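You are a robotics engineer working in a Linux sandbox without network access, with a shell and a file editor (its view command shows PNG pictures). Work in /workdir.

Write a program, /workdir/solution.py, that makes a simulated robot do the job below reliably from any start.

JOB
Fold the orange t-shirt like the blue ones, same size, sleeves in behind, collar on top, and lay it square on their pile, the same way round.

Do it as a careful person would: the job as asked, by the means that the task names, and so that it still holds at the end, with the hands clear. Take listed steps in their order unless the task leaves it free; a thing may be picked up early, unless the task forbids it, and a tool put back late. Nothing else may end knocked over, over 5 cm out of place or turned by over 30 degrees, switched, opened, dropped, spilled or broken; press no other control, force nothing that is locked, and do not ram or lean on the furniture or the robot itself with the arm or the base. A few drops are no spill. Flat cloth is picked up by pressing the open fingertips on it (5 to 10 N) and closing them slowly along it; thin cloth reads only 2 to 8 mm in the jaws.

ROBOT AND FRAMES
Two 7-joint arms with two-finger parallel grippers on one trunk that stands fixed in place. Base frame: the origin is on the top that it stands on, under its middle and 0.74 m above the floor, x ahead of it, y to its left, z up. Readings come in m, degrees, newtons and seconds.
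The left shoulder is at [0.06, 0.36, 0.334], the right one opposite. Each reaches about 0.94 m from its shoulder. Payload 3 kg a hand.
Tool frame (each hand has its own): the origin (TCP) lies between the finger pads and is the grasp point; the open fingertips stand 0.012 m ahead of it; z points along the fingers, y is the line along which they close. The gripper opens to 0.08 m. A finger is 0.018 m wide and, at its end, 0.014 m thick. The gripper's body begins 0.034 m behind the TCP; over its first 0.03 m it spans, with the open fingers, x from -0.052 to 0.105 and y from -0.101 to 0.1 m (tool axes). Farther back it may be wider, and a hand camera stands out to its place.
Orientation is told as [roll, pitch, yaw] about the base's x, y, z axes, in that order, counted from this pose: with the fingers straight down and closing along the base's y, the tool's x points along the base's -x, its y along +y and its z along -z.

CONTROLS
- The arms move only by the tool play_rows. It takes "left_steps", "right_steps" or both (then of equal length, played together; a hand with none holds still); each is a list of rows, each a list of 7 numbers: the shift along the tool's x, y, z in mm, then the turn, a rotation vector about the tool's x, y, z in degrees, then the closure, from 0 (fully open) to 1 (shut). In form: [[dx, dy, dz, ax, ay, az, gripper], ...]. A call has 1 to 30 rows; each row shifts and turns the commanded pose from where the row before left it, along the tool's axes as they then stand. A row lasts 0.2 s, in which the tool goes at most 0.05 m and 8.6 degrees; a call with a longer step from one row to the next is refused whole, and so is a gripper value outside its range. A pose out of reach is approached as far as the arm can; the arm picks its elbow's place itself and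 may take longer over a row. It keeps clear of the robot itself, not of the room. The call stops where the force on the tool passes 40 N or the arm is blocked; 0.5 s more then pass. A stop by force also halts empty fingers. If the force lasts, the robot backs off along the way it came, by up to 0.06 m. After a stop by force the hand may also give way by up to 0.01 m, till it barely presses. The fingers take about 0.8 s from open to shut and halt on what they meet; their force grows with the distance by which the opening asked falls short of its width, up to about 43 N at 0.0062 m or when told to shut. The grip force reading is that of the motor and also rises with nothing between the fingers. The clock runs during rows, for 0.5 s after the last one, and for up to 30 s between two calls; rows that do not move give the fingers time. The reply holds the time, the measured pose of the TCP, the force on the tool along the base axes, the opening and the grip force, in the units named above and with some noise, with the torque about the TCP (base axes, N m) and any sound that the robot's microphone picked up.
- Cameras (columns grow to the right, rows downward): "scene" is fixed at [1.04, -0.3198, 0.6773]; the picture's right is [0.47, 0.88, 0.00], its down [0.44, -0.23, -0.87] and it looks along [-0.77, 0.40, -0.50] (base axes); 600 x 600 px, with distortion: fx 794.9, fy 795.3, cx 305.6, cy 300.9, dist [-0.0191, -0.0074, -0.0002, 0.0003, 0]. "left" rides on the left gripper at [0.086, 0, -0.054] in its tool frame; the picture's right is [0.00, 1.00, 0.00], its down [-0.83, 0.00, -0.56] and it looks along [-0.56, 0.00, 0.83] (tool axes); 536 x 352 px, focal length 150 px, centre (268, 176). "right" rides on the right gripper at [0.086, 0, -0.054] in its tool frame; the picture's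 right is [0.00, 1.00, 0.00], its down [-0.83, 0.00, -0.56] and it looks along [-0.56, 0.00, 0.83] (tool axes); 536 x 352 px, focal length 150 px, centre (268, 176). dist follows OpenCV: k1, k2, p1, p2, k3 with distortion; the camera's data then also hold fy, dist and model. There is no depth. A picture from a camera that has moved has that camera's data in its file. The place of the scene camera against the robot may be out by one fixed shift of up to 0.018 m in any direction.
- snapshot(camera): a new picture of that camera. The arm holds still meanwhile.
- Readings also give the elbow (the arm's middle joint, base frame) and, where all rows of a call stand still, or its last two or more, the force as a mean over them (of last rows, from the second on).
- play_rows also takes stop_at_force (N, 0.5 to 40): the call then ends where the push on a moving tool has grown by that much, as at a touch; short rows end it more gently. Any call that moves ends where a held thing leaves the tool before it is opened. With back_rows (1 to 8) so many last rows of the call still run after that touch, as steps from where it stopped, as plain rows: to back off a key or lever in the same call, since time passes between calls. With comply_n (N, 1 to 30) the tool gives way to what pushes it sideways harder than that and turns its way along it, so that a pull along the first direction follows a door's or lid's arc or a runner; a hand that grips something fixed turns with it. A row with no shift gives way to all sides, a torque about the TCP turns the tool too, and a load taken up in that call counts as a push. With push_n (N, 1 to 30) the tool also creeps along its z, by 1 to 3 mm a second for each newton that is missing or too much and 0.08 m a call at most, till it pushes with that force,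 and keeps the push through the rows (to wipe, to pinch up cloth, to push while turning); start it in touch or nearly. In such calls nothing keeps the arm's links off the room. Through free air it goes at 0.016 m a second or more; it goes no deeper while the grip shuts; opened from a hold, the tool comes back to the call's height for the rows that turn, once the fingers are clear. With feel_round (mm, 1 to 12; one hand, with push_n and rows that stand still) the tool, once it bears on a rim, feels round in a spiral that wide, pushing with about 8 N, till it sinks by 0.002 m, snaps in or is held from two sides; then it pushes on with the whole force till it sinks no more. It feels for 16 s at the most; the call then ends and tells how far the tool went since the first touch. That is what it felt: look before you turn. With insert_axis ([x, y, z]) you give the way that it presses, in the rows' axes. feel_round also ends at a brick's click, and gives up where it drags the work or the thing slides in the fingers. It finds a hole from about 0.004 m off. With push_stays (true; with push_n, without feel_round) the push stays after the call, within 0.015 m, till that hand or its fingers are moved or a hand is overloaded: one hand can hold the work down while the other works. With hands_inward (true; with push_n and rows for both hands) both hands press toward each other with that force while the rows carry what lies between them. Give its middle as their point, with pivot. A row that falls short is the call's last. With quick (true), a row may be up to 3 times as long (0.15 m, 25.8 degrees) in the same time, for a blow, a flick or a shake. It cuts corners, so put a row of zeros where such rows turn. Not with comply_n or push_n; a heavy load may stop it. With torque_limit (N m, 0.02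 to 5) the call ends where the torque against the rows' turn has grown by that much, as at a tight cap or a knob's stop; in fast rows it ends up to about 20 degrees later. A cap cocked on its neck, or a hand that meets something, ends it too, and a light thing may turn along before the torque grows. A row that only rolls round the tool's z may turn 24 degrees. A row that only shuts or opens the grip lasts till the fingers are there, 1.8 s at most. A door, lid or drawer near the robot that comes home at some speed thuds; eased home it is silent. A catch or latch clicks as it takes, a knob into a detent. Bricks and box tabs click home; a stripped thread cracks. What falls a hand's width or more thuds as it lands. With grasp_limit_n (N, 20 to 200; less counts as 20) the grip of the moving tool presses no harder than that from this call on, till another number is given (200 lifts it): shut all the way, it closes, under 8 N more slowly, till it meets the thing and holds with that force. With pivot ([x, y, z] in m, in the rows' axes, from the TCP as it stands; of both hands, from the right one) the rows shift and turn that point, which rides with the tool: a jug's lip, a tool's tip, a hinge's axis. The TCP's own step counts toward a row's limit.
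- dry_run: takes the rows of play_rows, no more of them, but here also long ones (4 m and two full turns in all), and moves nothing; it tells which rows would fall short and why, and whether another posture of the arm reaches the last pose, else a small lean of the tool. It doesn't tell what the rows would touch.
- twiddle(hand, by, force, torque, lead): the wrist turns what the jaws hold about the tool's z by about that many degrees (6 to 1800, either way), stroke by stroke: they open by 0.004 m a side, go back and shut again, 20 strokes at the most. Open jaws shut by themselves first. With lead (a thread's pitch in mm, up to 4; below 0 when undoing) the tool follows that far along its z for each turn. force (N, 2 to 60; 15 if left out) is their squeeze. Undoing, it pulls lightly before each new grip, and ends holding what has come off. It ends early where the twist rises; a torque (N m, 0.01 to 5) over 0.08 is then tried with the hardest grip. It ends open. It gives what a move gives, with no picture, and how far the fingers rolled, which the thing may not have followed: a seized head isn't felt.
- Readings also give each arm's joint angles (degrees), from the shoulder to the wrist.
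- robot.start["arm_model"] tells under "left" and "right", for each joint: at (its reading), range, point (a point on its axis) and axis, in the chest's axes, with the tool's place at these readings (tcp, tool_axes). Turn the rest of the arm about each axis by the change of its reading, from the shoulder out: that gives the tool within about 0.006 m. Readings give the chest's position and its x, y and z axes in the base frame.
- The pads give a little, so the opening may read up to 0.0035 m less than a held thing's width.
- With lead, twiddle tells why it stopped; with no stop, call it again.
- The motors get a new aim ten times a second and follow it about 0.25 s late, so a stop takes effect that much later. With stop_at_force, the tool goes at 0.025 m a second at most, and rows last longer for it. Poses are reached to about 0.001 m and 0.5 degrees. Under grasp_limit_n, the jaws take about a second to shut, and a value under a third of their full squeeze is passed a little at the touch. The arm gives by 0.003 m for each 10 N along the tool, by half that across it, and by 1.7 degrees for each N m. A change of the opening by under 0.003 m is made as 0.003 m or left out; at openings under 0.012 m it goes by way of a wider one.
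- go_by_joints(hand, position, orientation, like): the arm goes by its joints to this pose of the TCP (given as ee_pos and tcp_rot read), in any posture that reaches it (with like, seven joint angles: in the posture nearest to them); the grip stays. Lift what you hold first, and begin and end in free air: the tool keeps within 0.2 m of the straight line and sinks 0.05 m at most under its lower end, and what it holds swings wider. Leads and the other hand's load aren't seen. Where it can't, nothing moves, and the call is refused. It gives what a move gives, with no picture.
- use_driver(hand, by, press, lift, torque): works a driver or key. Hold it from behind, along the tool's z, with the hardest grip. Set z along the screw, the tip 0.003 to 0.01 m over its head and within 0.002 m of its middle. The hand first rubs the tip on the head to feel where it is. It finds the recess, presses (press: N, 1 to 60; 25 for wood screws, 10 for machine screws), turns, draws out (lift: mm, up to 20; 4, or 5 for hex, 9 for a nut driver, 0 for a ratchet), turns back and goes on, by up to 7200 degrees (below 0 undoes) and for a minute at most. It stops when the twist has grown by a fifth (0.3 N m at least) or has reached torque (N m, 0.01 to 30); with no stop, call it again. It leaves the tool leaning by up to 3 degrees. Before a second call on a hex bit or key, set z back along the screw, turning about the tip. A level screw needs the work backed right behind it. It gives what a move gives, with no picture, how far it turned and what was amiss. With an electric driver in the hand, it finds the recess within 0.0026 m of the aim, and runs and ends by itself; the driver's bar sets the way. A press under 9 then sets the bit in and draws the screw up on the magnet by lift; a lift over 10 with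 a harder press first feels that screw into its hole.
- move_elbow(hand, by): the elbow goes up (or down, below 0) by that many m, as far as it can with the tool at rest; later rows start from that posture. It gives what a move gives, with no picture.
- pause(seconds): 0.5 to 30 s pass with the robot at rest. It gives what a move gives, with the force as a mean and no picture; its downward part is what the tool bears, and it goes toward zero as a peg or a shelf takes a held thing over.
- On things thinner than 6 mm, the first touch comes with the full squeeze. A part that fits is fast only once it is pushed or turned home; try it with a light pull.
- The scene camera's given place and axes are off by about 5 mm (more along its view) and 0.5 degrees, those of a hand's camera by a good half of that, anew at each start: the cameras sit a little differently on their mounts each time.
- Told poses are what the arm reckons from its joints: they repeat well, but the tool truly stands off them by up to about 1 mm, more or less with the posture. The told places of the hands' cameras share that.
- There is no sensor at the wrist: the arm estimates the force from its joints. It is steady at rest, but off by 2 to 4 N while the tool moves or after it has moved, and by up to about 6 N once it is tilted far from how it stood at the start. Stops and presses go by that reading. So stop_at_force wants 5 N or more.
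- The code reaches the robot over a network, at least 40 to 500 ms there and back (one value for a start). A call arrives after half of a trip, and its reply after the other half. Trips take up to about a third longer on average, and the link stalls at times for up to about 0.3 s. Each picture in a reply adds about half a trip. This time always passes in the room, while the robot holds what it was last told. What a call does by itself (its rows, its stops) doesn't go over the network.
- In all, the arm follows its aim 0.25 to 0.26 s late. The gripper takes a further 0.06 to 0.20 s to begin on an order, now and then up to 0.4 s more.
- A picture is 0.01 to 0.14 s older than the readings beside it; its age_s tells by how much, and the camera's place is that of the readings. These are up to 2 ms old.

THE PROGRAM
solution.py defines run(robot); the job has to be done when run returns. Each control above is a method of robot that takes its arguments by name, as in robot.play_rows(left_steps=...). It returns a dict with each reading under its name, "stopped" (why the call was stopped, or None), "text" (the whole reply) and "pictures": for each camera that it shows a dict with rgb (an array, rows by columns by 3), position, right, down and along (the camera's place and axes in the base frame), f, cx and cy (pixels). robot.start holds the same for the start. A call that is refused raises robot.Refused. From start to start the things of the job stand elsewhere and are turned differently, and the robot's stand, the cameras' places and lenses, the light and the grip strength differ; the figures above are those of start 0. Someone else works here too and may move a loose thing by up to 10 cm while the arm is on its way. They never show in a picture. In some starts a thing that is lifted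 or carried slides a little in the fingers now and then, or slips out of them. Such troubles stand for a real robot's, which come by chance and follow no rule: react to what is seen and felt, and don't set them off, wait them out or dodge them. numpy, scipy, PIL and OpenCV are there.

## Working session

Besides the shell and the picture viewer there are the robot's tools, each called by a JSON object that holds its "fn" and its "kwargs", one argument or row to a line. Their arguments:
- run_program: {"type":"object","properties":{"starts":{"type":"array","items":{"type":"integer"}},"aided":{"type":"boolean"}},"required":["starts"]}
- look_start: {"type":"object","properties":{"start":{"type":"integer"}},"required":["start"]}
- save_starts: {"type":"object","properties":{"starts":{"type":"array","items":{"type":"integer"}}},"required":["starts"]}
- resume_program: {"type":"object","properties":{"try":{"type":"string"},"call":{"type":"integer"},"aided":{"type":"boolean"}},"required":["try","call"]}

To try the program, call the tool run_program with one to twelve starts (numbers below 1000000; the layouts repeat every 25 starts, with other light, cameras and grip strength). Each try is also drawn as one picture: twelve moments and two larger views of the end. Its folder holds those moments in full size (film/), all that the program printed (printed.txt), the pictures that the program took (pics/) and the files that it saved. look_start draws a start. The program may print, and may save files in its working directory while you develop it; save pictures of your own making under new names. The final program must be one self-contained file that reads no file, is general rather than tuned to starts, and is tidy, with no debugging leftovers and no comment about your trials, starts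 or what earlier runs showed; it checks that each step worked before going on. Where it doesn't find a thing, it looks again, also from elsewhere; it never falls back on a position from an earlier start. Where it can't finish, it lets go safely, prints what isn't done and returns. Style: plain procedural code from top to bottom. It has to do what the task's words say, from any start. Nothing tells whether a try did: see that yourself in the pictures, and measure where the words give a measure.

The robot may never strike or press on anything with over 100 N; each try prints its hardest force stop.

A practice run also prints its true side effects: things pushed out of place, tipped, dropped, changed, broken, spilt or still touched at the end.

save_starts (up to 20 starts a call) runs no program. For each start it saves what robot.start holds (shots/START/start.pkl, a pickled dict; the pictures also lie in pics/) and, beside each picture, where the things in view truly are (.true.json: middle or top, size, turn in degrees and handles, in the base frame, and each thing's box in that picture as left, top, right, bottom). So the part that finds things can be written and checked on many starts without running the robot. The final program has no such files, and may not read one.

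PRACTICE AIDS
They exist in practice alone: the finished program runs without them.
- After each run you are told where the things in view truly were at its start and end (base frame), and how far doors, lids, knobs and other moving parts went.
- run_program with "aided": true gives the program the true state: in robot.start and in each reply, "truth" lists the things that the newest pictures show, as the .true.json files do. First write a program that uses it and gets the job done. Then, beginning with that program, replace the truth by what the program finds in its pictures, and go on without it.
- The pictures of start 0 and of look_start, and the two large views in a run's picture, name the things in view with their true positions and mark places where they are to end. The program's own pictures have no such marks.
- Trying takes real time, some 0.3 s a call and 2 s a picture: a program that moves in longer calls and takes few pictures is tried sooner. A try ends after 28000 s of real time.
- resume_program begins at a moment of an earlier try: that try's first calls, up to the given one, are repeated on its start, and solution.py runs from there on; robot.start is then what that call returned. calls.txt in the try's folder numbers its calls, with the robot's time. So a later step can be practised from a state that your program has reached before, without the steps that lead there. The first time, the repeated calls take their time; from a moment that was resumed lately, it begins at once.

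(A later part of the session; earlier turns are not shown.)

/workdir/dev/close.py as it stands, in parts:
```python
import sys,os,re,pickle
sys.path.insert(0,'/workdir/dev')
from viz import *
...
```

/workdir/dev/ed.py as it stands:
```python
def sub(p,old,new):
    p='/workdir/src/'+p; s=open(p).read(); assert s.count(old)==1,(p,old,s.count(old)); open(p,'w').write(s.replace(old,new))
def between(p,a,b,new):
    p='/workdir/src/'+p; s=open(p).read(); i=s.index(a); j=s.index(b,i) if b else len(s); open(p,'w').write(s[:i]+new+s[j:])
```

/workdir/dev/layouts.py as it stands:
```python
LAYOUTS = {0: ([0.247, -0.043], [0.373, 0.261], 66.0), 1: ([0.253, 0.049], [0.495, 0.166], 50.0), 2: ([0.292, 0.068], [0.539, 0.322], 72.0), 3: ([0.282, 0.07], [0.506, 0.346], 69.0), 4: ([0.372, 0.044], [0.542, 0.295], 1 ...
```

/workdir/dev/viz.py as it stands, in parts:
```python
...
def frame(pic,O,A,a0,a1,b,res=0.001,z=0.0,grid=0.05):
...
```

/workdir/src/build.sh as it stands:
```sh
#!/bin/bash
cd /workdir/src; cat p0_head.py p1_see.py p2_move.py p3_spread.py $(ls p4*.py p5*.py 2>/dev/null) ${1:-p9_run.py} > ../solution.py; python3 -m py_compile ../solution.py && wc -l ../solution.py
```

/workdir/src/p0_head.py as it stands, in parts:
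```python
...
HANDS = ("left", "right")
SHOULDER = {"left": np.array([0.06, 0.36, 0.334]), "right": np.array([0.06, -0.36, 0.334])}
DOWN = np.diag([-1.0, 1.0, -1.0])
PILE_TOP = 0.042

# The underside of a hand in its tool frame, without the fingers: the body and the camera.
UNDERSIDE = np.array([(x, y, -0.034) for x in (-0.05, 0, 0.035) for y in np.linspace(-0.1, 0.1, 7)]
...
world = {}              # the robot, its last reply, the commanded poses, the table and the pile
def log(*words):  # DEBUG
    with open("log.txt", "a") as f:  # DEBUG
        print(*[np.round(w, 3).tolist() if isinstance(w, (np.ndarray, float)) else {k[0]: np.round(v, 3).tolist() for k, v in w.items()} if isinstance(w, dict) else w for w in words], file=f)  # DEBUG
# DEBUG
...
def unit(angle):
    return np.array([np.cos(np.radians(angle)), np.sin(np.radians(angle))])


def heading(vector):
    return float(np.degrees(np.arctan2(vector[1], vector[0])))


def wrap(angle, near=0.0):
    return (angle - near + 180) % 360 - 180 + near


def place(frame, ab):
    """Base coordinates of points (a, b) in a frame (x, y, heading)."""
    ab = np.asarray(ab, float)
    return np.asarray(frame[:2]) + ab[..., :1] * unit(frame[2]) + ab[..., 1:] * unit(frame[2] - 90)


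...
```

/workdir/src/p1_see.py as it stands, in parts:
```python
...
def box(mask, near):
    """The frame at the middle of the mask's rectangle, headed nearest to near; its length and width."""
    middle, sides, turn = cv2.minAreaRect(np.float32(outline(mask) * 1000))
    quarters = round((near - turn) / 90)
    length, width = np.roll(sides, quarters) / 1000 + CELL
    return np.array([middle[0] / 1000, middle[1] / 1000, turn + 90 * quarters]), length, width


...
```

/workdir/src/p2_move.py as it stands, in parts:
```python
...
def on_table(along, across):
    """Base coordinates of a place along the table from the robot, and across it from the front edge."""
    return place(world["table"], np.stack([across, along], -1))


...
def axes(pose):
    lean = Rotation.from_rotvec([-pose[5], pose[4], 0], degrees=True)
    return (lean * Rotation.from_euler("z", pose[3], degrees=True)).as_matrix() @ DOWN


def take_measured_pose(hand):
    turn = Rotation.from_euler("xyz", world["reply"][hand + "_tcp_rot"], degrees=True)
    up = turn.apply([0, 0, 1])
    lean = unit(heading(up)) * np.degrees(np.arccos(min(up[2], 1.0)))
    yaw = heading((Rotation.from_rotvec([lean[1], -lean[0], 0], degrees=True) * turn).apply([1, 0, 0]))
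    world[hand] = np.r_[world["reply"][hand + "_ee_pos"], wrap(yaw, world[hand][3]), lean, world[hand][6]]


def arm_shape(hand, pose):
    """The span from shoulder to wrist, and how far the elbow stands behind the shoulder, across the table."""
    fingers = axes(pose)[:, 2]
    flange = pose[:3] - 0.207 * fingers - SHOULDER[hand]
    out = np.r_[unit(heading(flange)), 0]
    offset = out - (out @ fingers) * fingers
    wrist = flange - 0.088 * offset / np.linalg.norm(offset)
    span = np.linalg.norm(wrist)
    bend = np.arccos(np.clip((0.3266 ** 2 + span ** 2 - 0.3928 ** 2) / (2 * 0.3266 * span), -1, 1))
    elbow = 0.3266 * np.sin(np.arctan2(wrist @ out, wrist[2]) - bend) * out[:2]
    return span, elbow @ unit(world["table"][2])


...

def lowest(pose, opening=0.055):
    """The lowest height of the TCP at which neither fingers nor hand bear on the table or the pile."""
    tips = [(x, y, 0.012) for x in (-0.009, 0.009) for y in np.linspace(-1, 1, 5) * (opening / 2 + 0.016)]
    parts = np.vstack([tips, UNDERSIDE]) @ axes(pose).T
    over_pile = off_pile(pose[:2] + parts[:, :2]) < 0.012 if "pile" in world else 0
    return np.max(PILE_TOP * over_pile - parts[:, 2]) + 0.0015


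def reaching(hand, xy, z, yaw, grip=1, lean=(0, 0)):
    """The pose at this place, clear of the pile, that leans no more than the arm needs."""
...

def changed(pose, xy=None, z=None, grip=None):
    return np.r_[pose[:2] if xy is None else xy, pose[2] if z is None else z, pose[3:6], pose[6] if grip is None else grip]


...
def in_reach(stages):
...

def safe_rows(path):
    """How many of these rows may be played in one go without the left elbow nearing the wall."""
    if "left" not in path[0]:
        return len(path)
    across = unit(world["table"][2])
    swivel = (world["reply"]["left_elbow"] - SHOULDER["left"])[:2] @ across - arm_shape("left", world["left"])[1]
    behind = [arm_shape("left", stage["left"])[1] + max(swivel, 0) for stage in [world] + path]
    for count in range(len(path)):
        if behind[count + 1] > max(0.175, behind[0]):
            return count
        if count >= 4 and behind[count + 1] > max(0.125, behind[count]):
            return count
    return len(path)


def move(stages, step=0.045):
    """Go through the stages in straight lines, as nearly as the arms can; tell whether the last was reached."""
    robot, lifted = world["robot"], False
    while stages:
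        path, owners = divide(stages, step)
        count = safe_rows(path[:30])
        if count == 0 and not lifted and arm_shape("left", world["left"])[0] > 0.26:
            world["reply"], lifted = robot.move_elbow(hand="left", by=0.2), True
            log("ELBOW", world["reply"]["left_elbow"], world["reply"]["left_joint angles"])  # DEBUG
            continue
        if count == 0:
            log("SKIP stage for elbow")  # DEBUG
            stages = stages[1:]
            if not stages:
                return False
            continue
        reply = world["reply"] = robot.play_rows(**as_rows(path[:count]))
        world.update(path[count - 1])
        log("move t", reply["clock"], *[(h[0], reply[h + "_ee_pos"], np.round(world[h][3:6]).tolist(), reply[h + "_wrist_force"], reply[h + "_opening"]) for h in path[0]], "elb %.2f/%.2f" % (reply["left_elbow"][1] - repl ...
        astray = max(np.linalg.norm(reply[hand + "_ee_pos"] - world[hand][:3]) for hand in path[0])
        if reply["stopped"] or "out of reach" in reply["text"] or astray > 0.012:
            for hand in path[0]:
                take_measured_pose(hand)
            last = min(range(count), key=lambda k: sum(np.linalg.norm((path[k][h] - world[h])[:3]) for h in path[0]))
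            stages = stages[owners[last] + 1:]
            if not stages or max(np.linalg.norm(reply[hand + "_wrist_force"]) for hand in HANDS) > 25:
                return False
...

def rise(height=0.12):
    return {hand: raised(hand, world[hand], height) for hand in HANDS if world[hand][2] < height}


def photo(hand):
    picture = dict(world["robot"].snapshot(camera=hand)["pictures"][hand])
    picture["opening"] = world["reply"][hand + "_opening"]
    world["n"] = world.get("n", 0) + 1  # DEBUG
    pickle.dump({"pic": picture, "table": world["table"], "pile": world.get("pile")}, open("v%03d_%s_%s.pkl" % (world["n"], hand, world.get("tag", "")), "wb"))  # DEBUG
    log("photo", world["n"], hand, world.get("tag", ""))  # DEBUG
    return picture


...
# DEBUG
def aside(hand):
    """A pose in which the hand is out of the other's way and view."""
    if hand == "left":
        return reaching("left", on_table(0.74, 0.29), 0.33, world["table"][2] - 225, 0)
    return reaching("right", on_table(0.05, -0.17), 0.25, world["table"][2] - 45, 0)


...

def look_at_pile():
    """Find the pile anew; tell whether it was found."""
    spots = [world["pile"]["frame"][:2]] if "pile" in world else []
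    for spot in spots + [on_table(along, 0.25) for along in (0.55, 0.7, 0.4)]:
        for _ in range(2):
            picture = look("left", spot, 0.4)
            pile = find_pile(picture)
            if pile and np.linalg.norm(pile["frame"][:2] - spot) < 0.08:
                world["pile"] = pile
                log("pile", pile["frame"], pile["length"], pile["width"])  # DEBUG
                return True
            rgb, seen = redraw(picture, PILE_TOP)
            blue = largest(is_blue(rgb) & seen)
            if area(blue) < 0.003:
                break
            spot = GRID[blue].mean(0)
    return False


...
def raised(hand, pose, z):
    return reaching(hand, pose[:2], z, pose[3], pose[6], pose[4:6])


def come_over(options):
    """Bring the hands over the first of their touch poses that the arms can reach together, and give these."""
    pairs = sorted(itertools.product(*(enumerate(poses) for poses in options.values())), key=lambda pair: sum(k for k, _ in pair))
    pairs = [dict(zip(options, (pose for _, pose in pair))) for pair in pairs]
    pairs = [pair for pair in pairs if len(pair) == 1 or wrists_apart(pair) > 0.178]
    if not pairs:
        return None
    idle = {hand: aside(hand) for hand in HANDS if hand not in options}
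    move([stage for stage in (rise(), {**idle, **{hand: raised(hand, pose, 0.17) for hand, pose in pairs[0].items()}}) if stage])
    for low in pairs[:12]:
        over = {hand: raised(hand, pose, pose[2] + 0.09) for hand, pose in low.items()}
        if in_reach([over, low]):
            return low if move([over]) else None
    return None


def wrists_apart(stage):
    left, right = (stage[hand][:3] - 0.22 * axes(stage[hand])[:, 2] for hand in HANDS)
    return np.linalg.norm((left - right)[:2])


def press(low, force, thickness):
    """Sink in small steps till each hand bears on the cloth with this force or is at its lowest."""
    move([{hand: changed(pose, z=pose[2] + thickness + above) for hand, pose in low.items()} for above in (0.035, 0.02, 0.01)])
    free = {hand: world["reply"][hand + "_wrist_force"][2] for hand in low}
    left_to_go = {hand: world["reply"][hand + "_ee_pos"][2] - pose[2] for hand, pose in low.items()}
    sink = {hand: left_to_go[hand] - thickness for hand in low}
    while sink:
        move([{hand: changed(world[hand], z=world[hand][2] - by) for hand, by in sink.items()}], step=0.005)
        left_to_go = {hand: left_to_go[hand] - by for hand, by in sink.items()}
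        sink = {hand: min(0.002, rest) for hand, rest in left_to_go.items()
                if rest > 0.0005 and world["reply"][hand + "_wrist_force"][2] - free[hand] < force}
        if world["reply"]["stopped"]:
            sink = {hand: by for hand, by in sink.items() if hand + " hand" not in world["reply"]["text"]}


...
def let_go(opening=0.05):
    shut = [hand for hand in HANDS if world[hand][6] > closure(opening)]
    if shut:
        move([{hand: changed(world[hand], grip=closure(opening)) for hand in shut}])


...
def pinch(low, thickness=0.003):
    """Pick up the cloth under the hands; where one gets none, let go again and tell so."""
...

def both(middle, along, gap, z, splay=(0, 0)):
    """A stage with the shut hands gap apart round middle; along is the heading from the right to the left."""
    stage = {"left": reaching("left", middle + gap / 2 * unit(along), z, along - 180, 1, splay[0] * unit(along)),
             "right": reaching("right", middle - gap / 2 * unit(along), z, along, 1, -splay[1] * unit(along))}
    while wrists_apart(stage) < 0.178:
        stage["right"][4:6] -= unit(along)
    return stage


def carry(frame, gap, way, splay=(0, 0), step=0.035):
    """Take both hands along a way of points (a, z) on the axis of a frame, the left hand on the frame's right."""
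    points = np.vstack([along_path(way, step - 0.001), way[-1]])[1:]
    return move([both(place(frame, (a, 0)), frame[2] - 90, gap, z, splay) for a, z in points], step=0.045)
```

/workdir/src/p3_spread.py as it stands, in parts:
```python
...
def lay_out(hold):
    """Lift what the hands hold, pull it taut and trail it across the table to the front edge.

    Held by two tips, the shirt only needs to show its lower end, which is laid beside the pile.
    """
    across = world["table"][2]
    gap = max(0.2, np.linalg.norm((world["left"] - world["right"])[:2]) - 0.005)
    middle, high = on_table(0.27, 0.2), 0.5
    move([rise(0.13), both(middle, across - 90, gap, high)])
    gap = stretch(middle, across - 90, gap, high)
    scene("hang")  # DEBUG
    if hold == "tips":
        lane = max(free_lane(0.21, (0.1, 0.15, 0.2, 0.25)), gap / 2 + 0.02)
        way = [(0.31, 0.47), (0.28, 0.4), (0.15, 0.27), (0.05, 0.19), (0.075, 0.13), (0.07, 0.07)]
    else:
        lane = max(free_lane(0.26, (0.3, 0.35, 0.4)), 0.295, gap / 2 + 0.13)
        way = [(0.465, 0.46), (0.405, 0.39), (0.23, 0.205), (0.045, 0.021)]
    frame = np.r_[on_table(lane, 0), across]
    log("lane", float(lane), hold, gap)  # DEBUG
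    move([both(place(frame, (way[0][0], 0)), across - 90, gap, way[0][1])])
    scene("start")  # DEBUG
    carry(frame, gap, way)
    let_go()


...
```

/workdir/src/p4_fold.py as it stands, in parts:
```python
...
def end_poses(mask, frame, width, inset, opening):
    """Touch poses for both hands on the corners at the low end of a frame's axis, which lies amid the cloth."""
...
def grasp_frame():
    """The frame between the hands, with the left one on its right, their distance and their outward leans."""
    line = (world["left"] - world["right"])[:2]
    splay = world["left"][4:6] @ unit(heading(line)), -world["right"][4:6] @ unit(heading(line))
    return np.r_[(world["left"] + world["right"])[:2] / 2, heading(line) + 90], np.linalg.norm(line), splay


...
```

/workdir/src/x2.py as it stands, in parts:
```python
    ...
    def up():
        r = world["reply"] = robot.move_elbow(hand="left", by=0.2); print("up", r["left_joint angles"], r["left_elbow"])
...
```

```bash
cd /workdir && python3 - <<'E'
import sys; sys.path.insert(0,'/workdir/dev')
from ed import *
between('p2_move.py','def arm_shape','def lowest','''def arm_line(hand, pose):
    """Hand, flange, wrist and elbow of an arm that keeps its elbow up."""
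    fingers = axes(pose)[:, 2]
    flange = pose[:3] - 0.207 * fingers - SHOULDER[hand]
    out = np.r_[unit(heading(flange)), 0]
    offset = out - (out @ fingers) * fingers
    wrist = flange - 0.088 * offset / np.linalg.norm(offset)
    span = np.linalg.norm(wrist)
    bend = np.arccos(np.clip((0.3266 ** 2 + span ** 2 - 0.3928 ** 2) / (2 * 0.3266 * span), -1, 1))
    tilt = np.arctan2(wrist @ out, wrist[2]) - bend
    elbow = 0.3266 * (np.sin(tilt) * out + [0, 0, np.cos(tilt)])
    return SHOULDER[hand] + np.array([flange + 0.03 * fingers, flange, wrist, elbow])


def behind(elbow):
    """How far the left elbow stands behind its shoulder, toward the wall."""
    return (elbow - SHOULDER["left"])[:2] @ unit(world["table"][2])


def room(hand, pose):
    """How far the arm is from being folded up or stretched, and the left elbow from the wall behind it."""
    wrist, elbow = arm_line(hand, pose)[2:]
    span = np.linalg.norm(wrist - SHOULDER[hand])
    return min(span - 0.25, 0.70 - span, 0.09 - behind(elbow) if hand == "left" else 1)


def between_arms(stage):
    """The least distance between the middle lines of both arms, less what the thick forearms need more."""
    lines = [arm_line(hand, stage[hand]) for hand in HANDS]
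    left, right = (np.vstack([line[:2], np.linspace(line[2], line[3], 9)]) for line in lines)
    more = np.r_[0, 0, np.full(9, FOREARM)]
    return np.min(np.linalg.norm(left[:, None] - right, axis=-1) - more[:, None] - more)


''')
between('p2_move.py','def safe_rows','def move','''def safe_rows(path):
    """How many of these rows may be played in one go without the left elbow nearing the wall."""
    if "left" not in path[0]:
        return len(path)
    back = np.array([behind(arm_line("left", stage["left"])[3]) for stage in [world] + path])
    back += max(0, behind(world["reply"]["left_elbow"]) - back[0])
    for count in range(len(path)):
        if back[count + 1] > max(0.175, back[0]) or (count >= 4 and back[count + 1] > max(0.125, back[count])):
            return count
    return len(path)


''')
sub('p2_move.py','''        if count == 0 and not lifted and arm_shape("left", world["left"])[0] > 0.26:''','''        if count == 0 and not lifted and world["reply"]["left_joint angles"][3] < 168:''')
sub('p2_move.py','''0.3 + 1.414 * arm_shape("left", world["left"])[1]), [l''','''0.3 + 1.414 * behind(arm_line("left", world["left"])[3])), "j", *[np.round(reply[h + "_joint angles"]).astype(int)[[0, 2, 6]].tolist() for h in HANDS], "ap %.3f" % between_arms(world), [l''')
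between('p2_move.py','def aside','def look_at_pile','''def step_aside(hand):
    """Take the hand out of the other's way and view, and unwind its shoulder there if that has become twisted."""
    along, across, turn = (0.74, 0.29, 225) if hand == "left" else (0.05, -0.17, 45)
    pose = reaching(hand, on_table(along, across), 0.33, world["table"][2] - turn, 0)
    if np.linalg.norm(pose - world[hand]) > 0.01:
        move([{hand: pose}])
    reply = world["reply"]
    joints = reply[hand + "_joint angles"]
    if abs(joints[0] - joints[2]) > 80:
        try:
            world["reply"] = world["robot"].go_by_joints(
                hand=hand, position=reply[hand + "_ee_pos"], orientation=reply[hand + "_tcp_rot"],
                like=[0, 0, 0, joints[3], 0, 60, joints[6]])
            take_measured_pose(hand)
        except world["robot"].Refused:
            pass
        log("UNWIND", hand, joints, world["reply"][hand + "_joint angles"], world["reply"]["stopped"])  # DEBUG


def look(hand, xy, height):
    """A picture from this height straight above xy, or from as near to that as the arm gets."""
    yaw = world["table"][2] - (0 if hand == "right" else 225)
    for share in np.linspace(0, 1, 11):
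        spot = xy + share * (on_table(0.35, 0.15) - xy)
        pose = np.r_[spot + 0.062 * unit(yaw), height - 0.08, yaw, 20 * unit(yaw), 0]
        if room(hand, pose) >= 0:
            break
    rise()
    step_aside("left" if hand == "right" else "right")
    joints = world["reply"][hand + "_joint angles"]
    if abs(joints[0] - joints[2]) > 110:
        step_aside(hand)
    move([{hand: pose}])
    return photo(hand)


''')
between('p2_move.py','def rise','def photo','''def rise(height=0.12):
    low = [hand for hand in HANDS if world[hand][2] < height]
    if low:
        move([{hand: raised(hand, world[hand], height) for hand in low}])


''')
between('p2_move.py','def come_over','def press','''def come_over(options):
    """Bring the hands over the first of their touch poses that the arms can reach together, and give these."""
    pairs = sorted(itertools.product(*(enumerate(poses) for poses in options.values())), key=lambda pair: sum(k for k, _ in pair))
    pairs = (dict(zip(options, (pose for _, pose in pair))) for pair in pairs[:2000])
    pairs = list(itertools.islice((pair for pair in pairs if len(pair) == 1 or between_arms(pair) > APART), 12))
    if not pairs:
        return None
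    rise()
    for hand in HANDS:
        if hand not in options:
            step_aside(hand)
    high = eased({hand: changed(pose, z=0.17) for hand, pose in pairs[0].items()})
    for hand in HANDS[::-1]:
        if hand in high:
            move([{hand: high[hand]}])
    for low in pairs:
        over = eased({hand: changed(pose, z=pose[2] + 0.09) for hand, pose in low.items()})
        if in_reach([over, low]):
            return low if move([over]) else None
    return None


''')
between('p2_move.py','def both','def carry','''def both(middle, along, gap, z, splay=(0, 0)):
    """A stage with the shut hands gap apart round middle; along is the heading from the right to the left."""
    return eased({"left": np.r_[middle + gap / 2 * unit(along), z, along - 180, splay[0] * unit(along), 1],
                  "right": np.r_[middle - gap / 2 * unit(along), z, along, -splay[1] * unit(along), 1]})


''')
sub('p2_move.py','''def changed(pose''','''def eased(stage):
    """The stage with the hands leaning no more than it takes to reach and to keep the arms apart."""
    start = {hand: reaching(hand, pose[:2], pose[2], pose[3], pose[6], pose[4:6]) for hand, pose in stage.items()}
    if len(stage) == 1 or between_arms(start) > APART:
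        return start

    def leaning(leans):
        return {hand: np.r_[pose[:4], lean, pose[6]] for (hand, pose), lean in zip(start.items(), leans.reshape(2, 2))}

    def faults(leans):
        poses = leaning(leans)
        lacking = [APART + 0.003 - between_arms(poses)] + [-room(hand, pose) for hand, pose in poses.items()]
        lacking += [lowest(pose) + 0.003 - pose[2] for pose in poses.values()]
        return np.r_[(leans - np.r_[stage["left"][4:6], stage["right"][4:6]]) / 30, 300 * np.maximum(lacking, 0)]

    poses = leaning(optimize.least_squares(faults, np.r_[start["left"][4:6], start["right"][4:6]], x_scale=10, max_nfev=25).x)
    return {hand: changed(pose, z=max(pose[2], lowest(pose) + 0.002)) for hand, pose in poses.items()}


def changed(pose''')
sub('p0_head.py','PILE_TOP = 0.042\n','PILE_TOP = 0.042\nAPART, FOREARM = 0.172, 0.02\n')
sub('p3_spread.py','''    move([rise(0.13), both(middle, across - 90, gap, high)])''','''    rise(0.13)
    move([both(middle, across - 90, gap, high)])''')
sub('p0_head.py','''{k[0]: np.round(v, 3).tolist() for k, v in w.items()} if isinstance(w, dict)''','''{k[0]: np.round(v, 3).tolist() for k, v in w.items()} if isinstance(w, dict) and "name" not in w''')
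E
sed -i 's/for (hand, pose), lean in zip(start.items(), leans.reshape(2, 2))}/for hand, lean in zip(HANDS, leans.reshape(2, 2)) for pose in [start[hand]]}/' src/p2_move.py
src/build.sh; cat > /tmp/t.py <<'E'
import sys,re,glob,time; sys.path.insert(0,'/workdir'); sys.path.insert(0,'/workdir/dev')
import numpy as np, solution as S
from layouts import LAYOUTS
S.world['table']=np.r_[0.388*S.unit(-45),135]
def P(*a): return np.r_[a,1.0]
for name,l,r in [('12 blocked',P(.509,.443,.226,-161,6,2),P(.364,.393,.213,19,-3,-1)),('6 swivel',P(.48,.43,.31,-142,5,4),P(.36,.34,.31,38,-5,-4)),('1 start',P(.45,.30,.31,-131,0,0),P(.35,.19,.31,49,-8,-9)),('1 end swivel',P(.61,.16,.07,-131,0,0),P(.51,.05,.07,49,-8,-9)),('4 dry fail',P(.1875,.0234,.014,-49,-4,5),P(.278,-.077,.015,131,4,-5)),('4 ok',P(.1875,.0234,.014,-49,0,0),P(.278,-.077,.015,131,8,-9)),('12 half',P(.29,.12,.04,-139,2,2),P(.18,.02,.03,41,-5,-4)),('hem start',P(.29,.38,.45,-135,30,2),P(.09,.18,.45,45,0,0)),('0 ok',P(.3032,.4038,.31,-114,20,3),P(.2224,.2195,.314,66,0,0))]:
    S.FOREARM=0; a=S.between_arms({'left':l,'right':r}); S.FOREARM=0.02; print(name,round(a,3),round(S.between_arms({'left':l,'right':r}),3))
for k in (12,17,4,7,6,0):
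    h,p,t=LAYOUTS[k]; pile=np.r_[p,t+90]; S.world['pile']={'frame':pile,'length':0.229,'width':0.189}; t0=time.time(); out=[]
    for a,z in np.array([(0.135, 0.27), (0.095, 0.18),(0.02,0.115), (-0.045, 0.055), (-0.082, 0.03)])+[0,0.042]:
        st=S.both(S.place(pile,(a,0)),pile[2]-90,0.136,z)
        out.append('%s%s %.3f %.3f z%.3f'%(np.round(st['left'][4:6]).astype(int),np.round(st['right'][4:6]).astype(int),S.between_arms(st),S.room('right',st['right']),st['right'][2]-z))
    print(k,' | '.join(out),round(time.time()-t0,2))
E
python3 /tmp/t.py
```

```text
996 ../solution.py
12 blocked 0.079 0.059
6 swivel 0.097 0.077
1 start 0.159 0.139
1 end swivel 0.176 0.156
4 dry fail 0.175 0.175
4 ok 0.172 0.172
12 half 0.177 0.177
hem start 0.182 0.162
0 ok 0.17 0.15
12 [ 7 24][  3 -37] 0.175 0.016 z0.000 | [ 6 19][  0 -32] 0.175 0.046 z0.000 | [10 17][ -6 -25] 0.175 0.089 z0.000 | [12 14][-10 -19] 0.175 0.120 z0.000 | [11 13][ -9 -19] 0.175 0.137 z0.000 0.33
17 [ 0 -5][-26 -60] 0.178 -0.031 z0.000 | [-2 -2][-24 -54] 0.181 -0.007 z0.000 | [ 8 18][ -5 -31] 0.175 0.007 z0.000 | [10 15][-10 -26] 0.175 0.043 z0.000 | [11 17][-13 -21] 0.175 0.058 z0.000 0.31
4 [ 3 21][  5 -34] 0.175 0.011 z0.000 | [ 8 19][ -4 -30] 0.175 0.049 z0.000 | [11 17][ -6 -23] 0.175 0.088 z0.000 | [13 14][-10 -19] 0.175 0.119 z0.000 | [11 14][ -8 -18] 0.175 0.134 z0.000 0.32
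7 [ -3 -11][-34 -56] 0.186 -0.019 z0.000 | [0 0][-27 -42] 0.188 -0.016 z0.000 | [0 0][-30 -40] 0.199 -0.000 z0.000 | [0 0][-30 -35] 0.194 0.001 z0.000 | [0 0][-30 -32] 0.191 0.000 z0.000 0.08
6 [ 4 19][  3 -23] 0.175 0.064 z0.000 | [ 5 16][  0 -21] 0.175 0.090 z0.000 | [ 6 15][ -3 -17] 0.175 0.113 z0.000 | [ 8 13][ -5 -14] 0.175 0.125 z0.000 | [ 7 13][ -4 -14] 0.175 0.129 z0.000 0.3
0 [ 5 21][ 2 -9] 0.175 0.153 z0.000 | [15  9][  1 -12] 0.175 0.192 z0.000 | [4 9][  1 -11] 0.175 0.193 z0.000 | [-1  8][ 2 -9] 0.175 0.179 z0.000 | [-1  8][ 2 -9] 0.175 0.168 z0.000 0.23
```

```bash
cd /workdir && python3 - <<'E'
import sys; sys.path.insert(0,'/workdir/dev')
from ed import *
between('p4_fold.py','def stack',None,'''def onto_pile(fold, gap, splay):
    """Carry the hanging packet to the pile's collar end, turning it on the way, and trail it toward the front."""
    pile = world["pile"]["frame"].copy()
    pile[2] = wrap(pile[2], world["table"][2])
    start, goal = np.r_[fold[:2], wrap(fold[2], 180)], np.r_[place(pile, (-0.04, 0)), pile[2]]
    move([both(frame[:2], frame[2] - 90, gap, 0.32, splay) for frame in np.linspace(start, goal, 9)])
    way = np.array([(-0.04, 0.275), (0.125, 0.255), (0.13, 0.225), (0.095, 0.18), (-0.045, 0.055), (-0.082, 0.03)]) + [0, PILE_TOP]
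    carry(pile, gap, way[:2], splay)
    scene("over")  # DEBUG
    carry(pile, gap, way[1:], splay)


def stack(packet, frame):
    """Lift the packet by its folded end and lay it on the pile, collar first, so that it turns face up."""
    low = come_over(end_poses(packet["mask"], frame, box(packet["mask"], frame[2])[2], 0.007, 0.06))
    log("stack", low)  # DEBUG
    if low is None or not pinch(low, 0.009):
        return False
    fold, gap, splay = grasp_frame()
    gap += 0.004
    carry(fold, gap, [(0, 0.02), (0, 0.08), (-0.05, 0.17), (-0.08, 0.28)], splay, 0.045)
    onto_pile(grasp_frame()[0], gap, splay)
    let_go(0.04)
    return True


''')
E
cat > src/x2.py <<'E'
LAYOUTS = {0: ([0.373, 0.261], 66.0), 1: ([0.495, 0.166], 50.0), 4: ([0.542, 0.295], 17.0), 6: ([0.498, 0.292], 39.0), 7: ([0.665, 0.395], 38.0), 8: ([0.356, 0.254], 35.0), 12: ([0.464, 0.347], 20.0), 15: ([0.529, 0.412], 72.0), 16: ([0.578, 0.286], 81.0), 17: ([0.537, 0.408], 16.0)}
def scene(tag): pass
def run(robot):
    world.clear()
    world.update(robot=robot, reply=robot.start, table=np.r_[0.388 * unit(-45), 135])
    for hand, yaw in zip(HANDS, (-90, 90)):
        world[hand] = np.r_[0, 0, 0, yaw, 0, 0, 0]
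        take_measured_pose(hand)
    for k, (p, t) in LAYOUTS.items():
        world["pile"] = dict(frame=np.r_[p, t + 90], length=0.229, width=0.189)
        log("LAYOUT", k)
        st = both(on_table(0.2, 0.19), 128, 0.136, 0.28, (6, 6))
        move([{"right": st["right"]}]); move([{"left": st["left"]}])
        onto_pile(grasp_frame()[0], 0.136, (6, 6))
        log("back")
        rise(0.14)
        step_aside("right"); step_aside("left")
E
src/build.sh x2.py
```

```text
990 ../solution.py
```

{"fn": "run_program", "kwargs": {
  "starts": [11]
}}

```text
start 11: the program ran to its end; ended at 321 s after 133 calls; force stops 0; side effects: pressed on fence east with the arm or base; picture: runs/037_start11/film.png
truly, at the start (base frame, m): orange t-shirt middle [0.268, -0.036, 0.026], its own corners (two of the hem, then the upper outer ends) [[0.26, -0.019, 0.001], [0.244, -0.084, 0.001], [0.235, -0.125, 0.005], [0.271, 0.063, 0.001]], the middle of its top edge [0.188, -0.119, 0.001], 24% lying open; folded blue t-shirt middle [0.481, 0.207, 0.031], turned 46.0 degrees; folded blue t-shirt middle [0.479, 0.22, 0.01], turned 43.0 degrees
truly, at the end (base frame, m): orange t-shirt middle [0.268, -0.036, 0.026], its own corners (two of the hem, then the upper outer ends) [[0.26, -0.019, 0.001], [0.244, -0.084, 0.001], [0.235, -0.125, 0.005], [0.271, 0.063, 0.001]], the middle of its top edge [0.188, -0.119, 0.001], 24% lying open; folded blue t-shirt middle [0.481, 0.207, 0.031], turned 46.0 degrees; folded blue t-shirt middle [0.479, 0.22, 0.01], turned 43.0 degrees
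```

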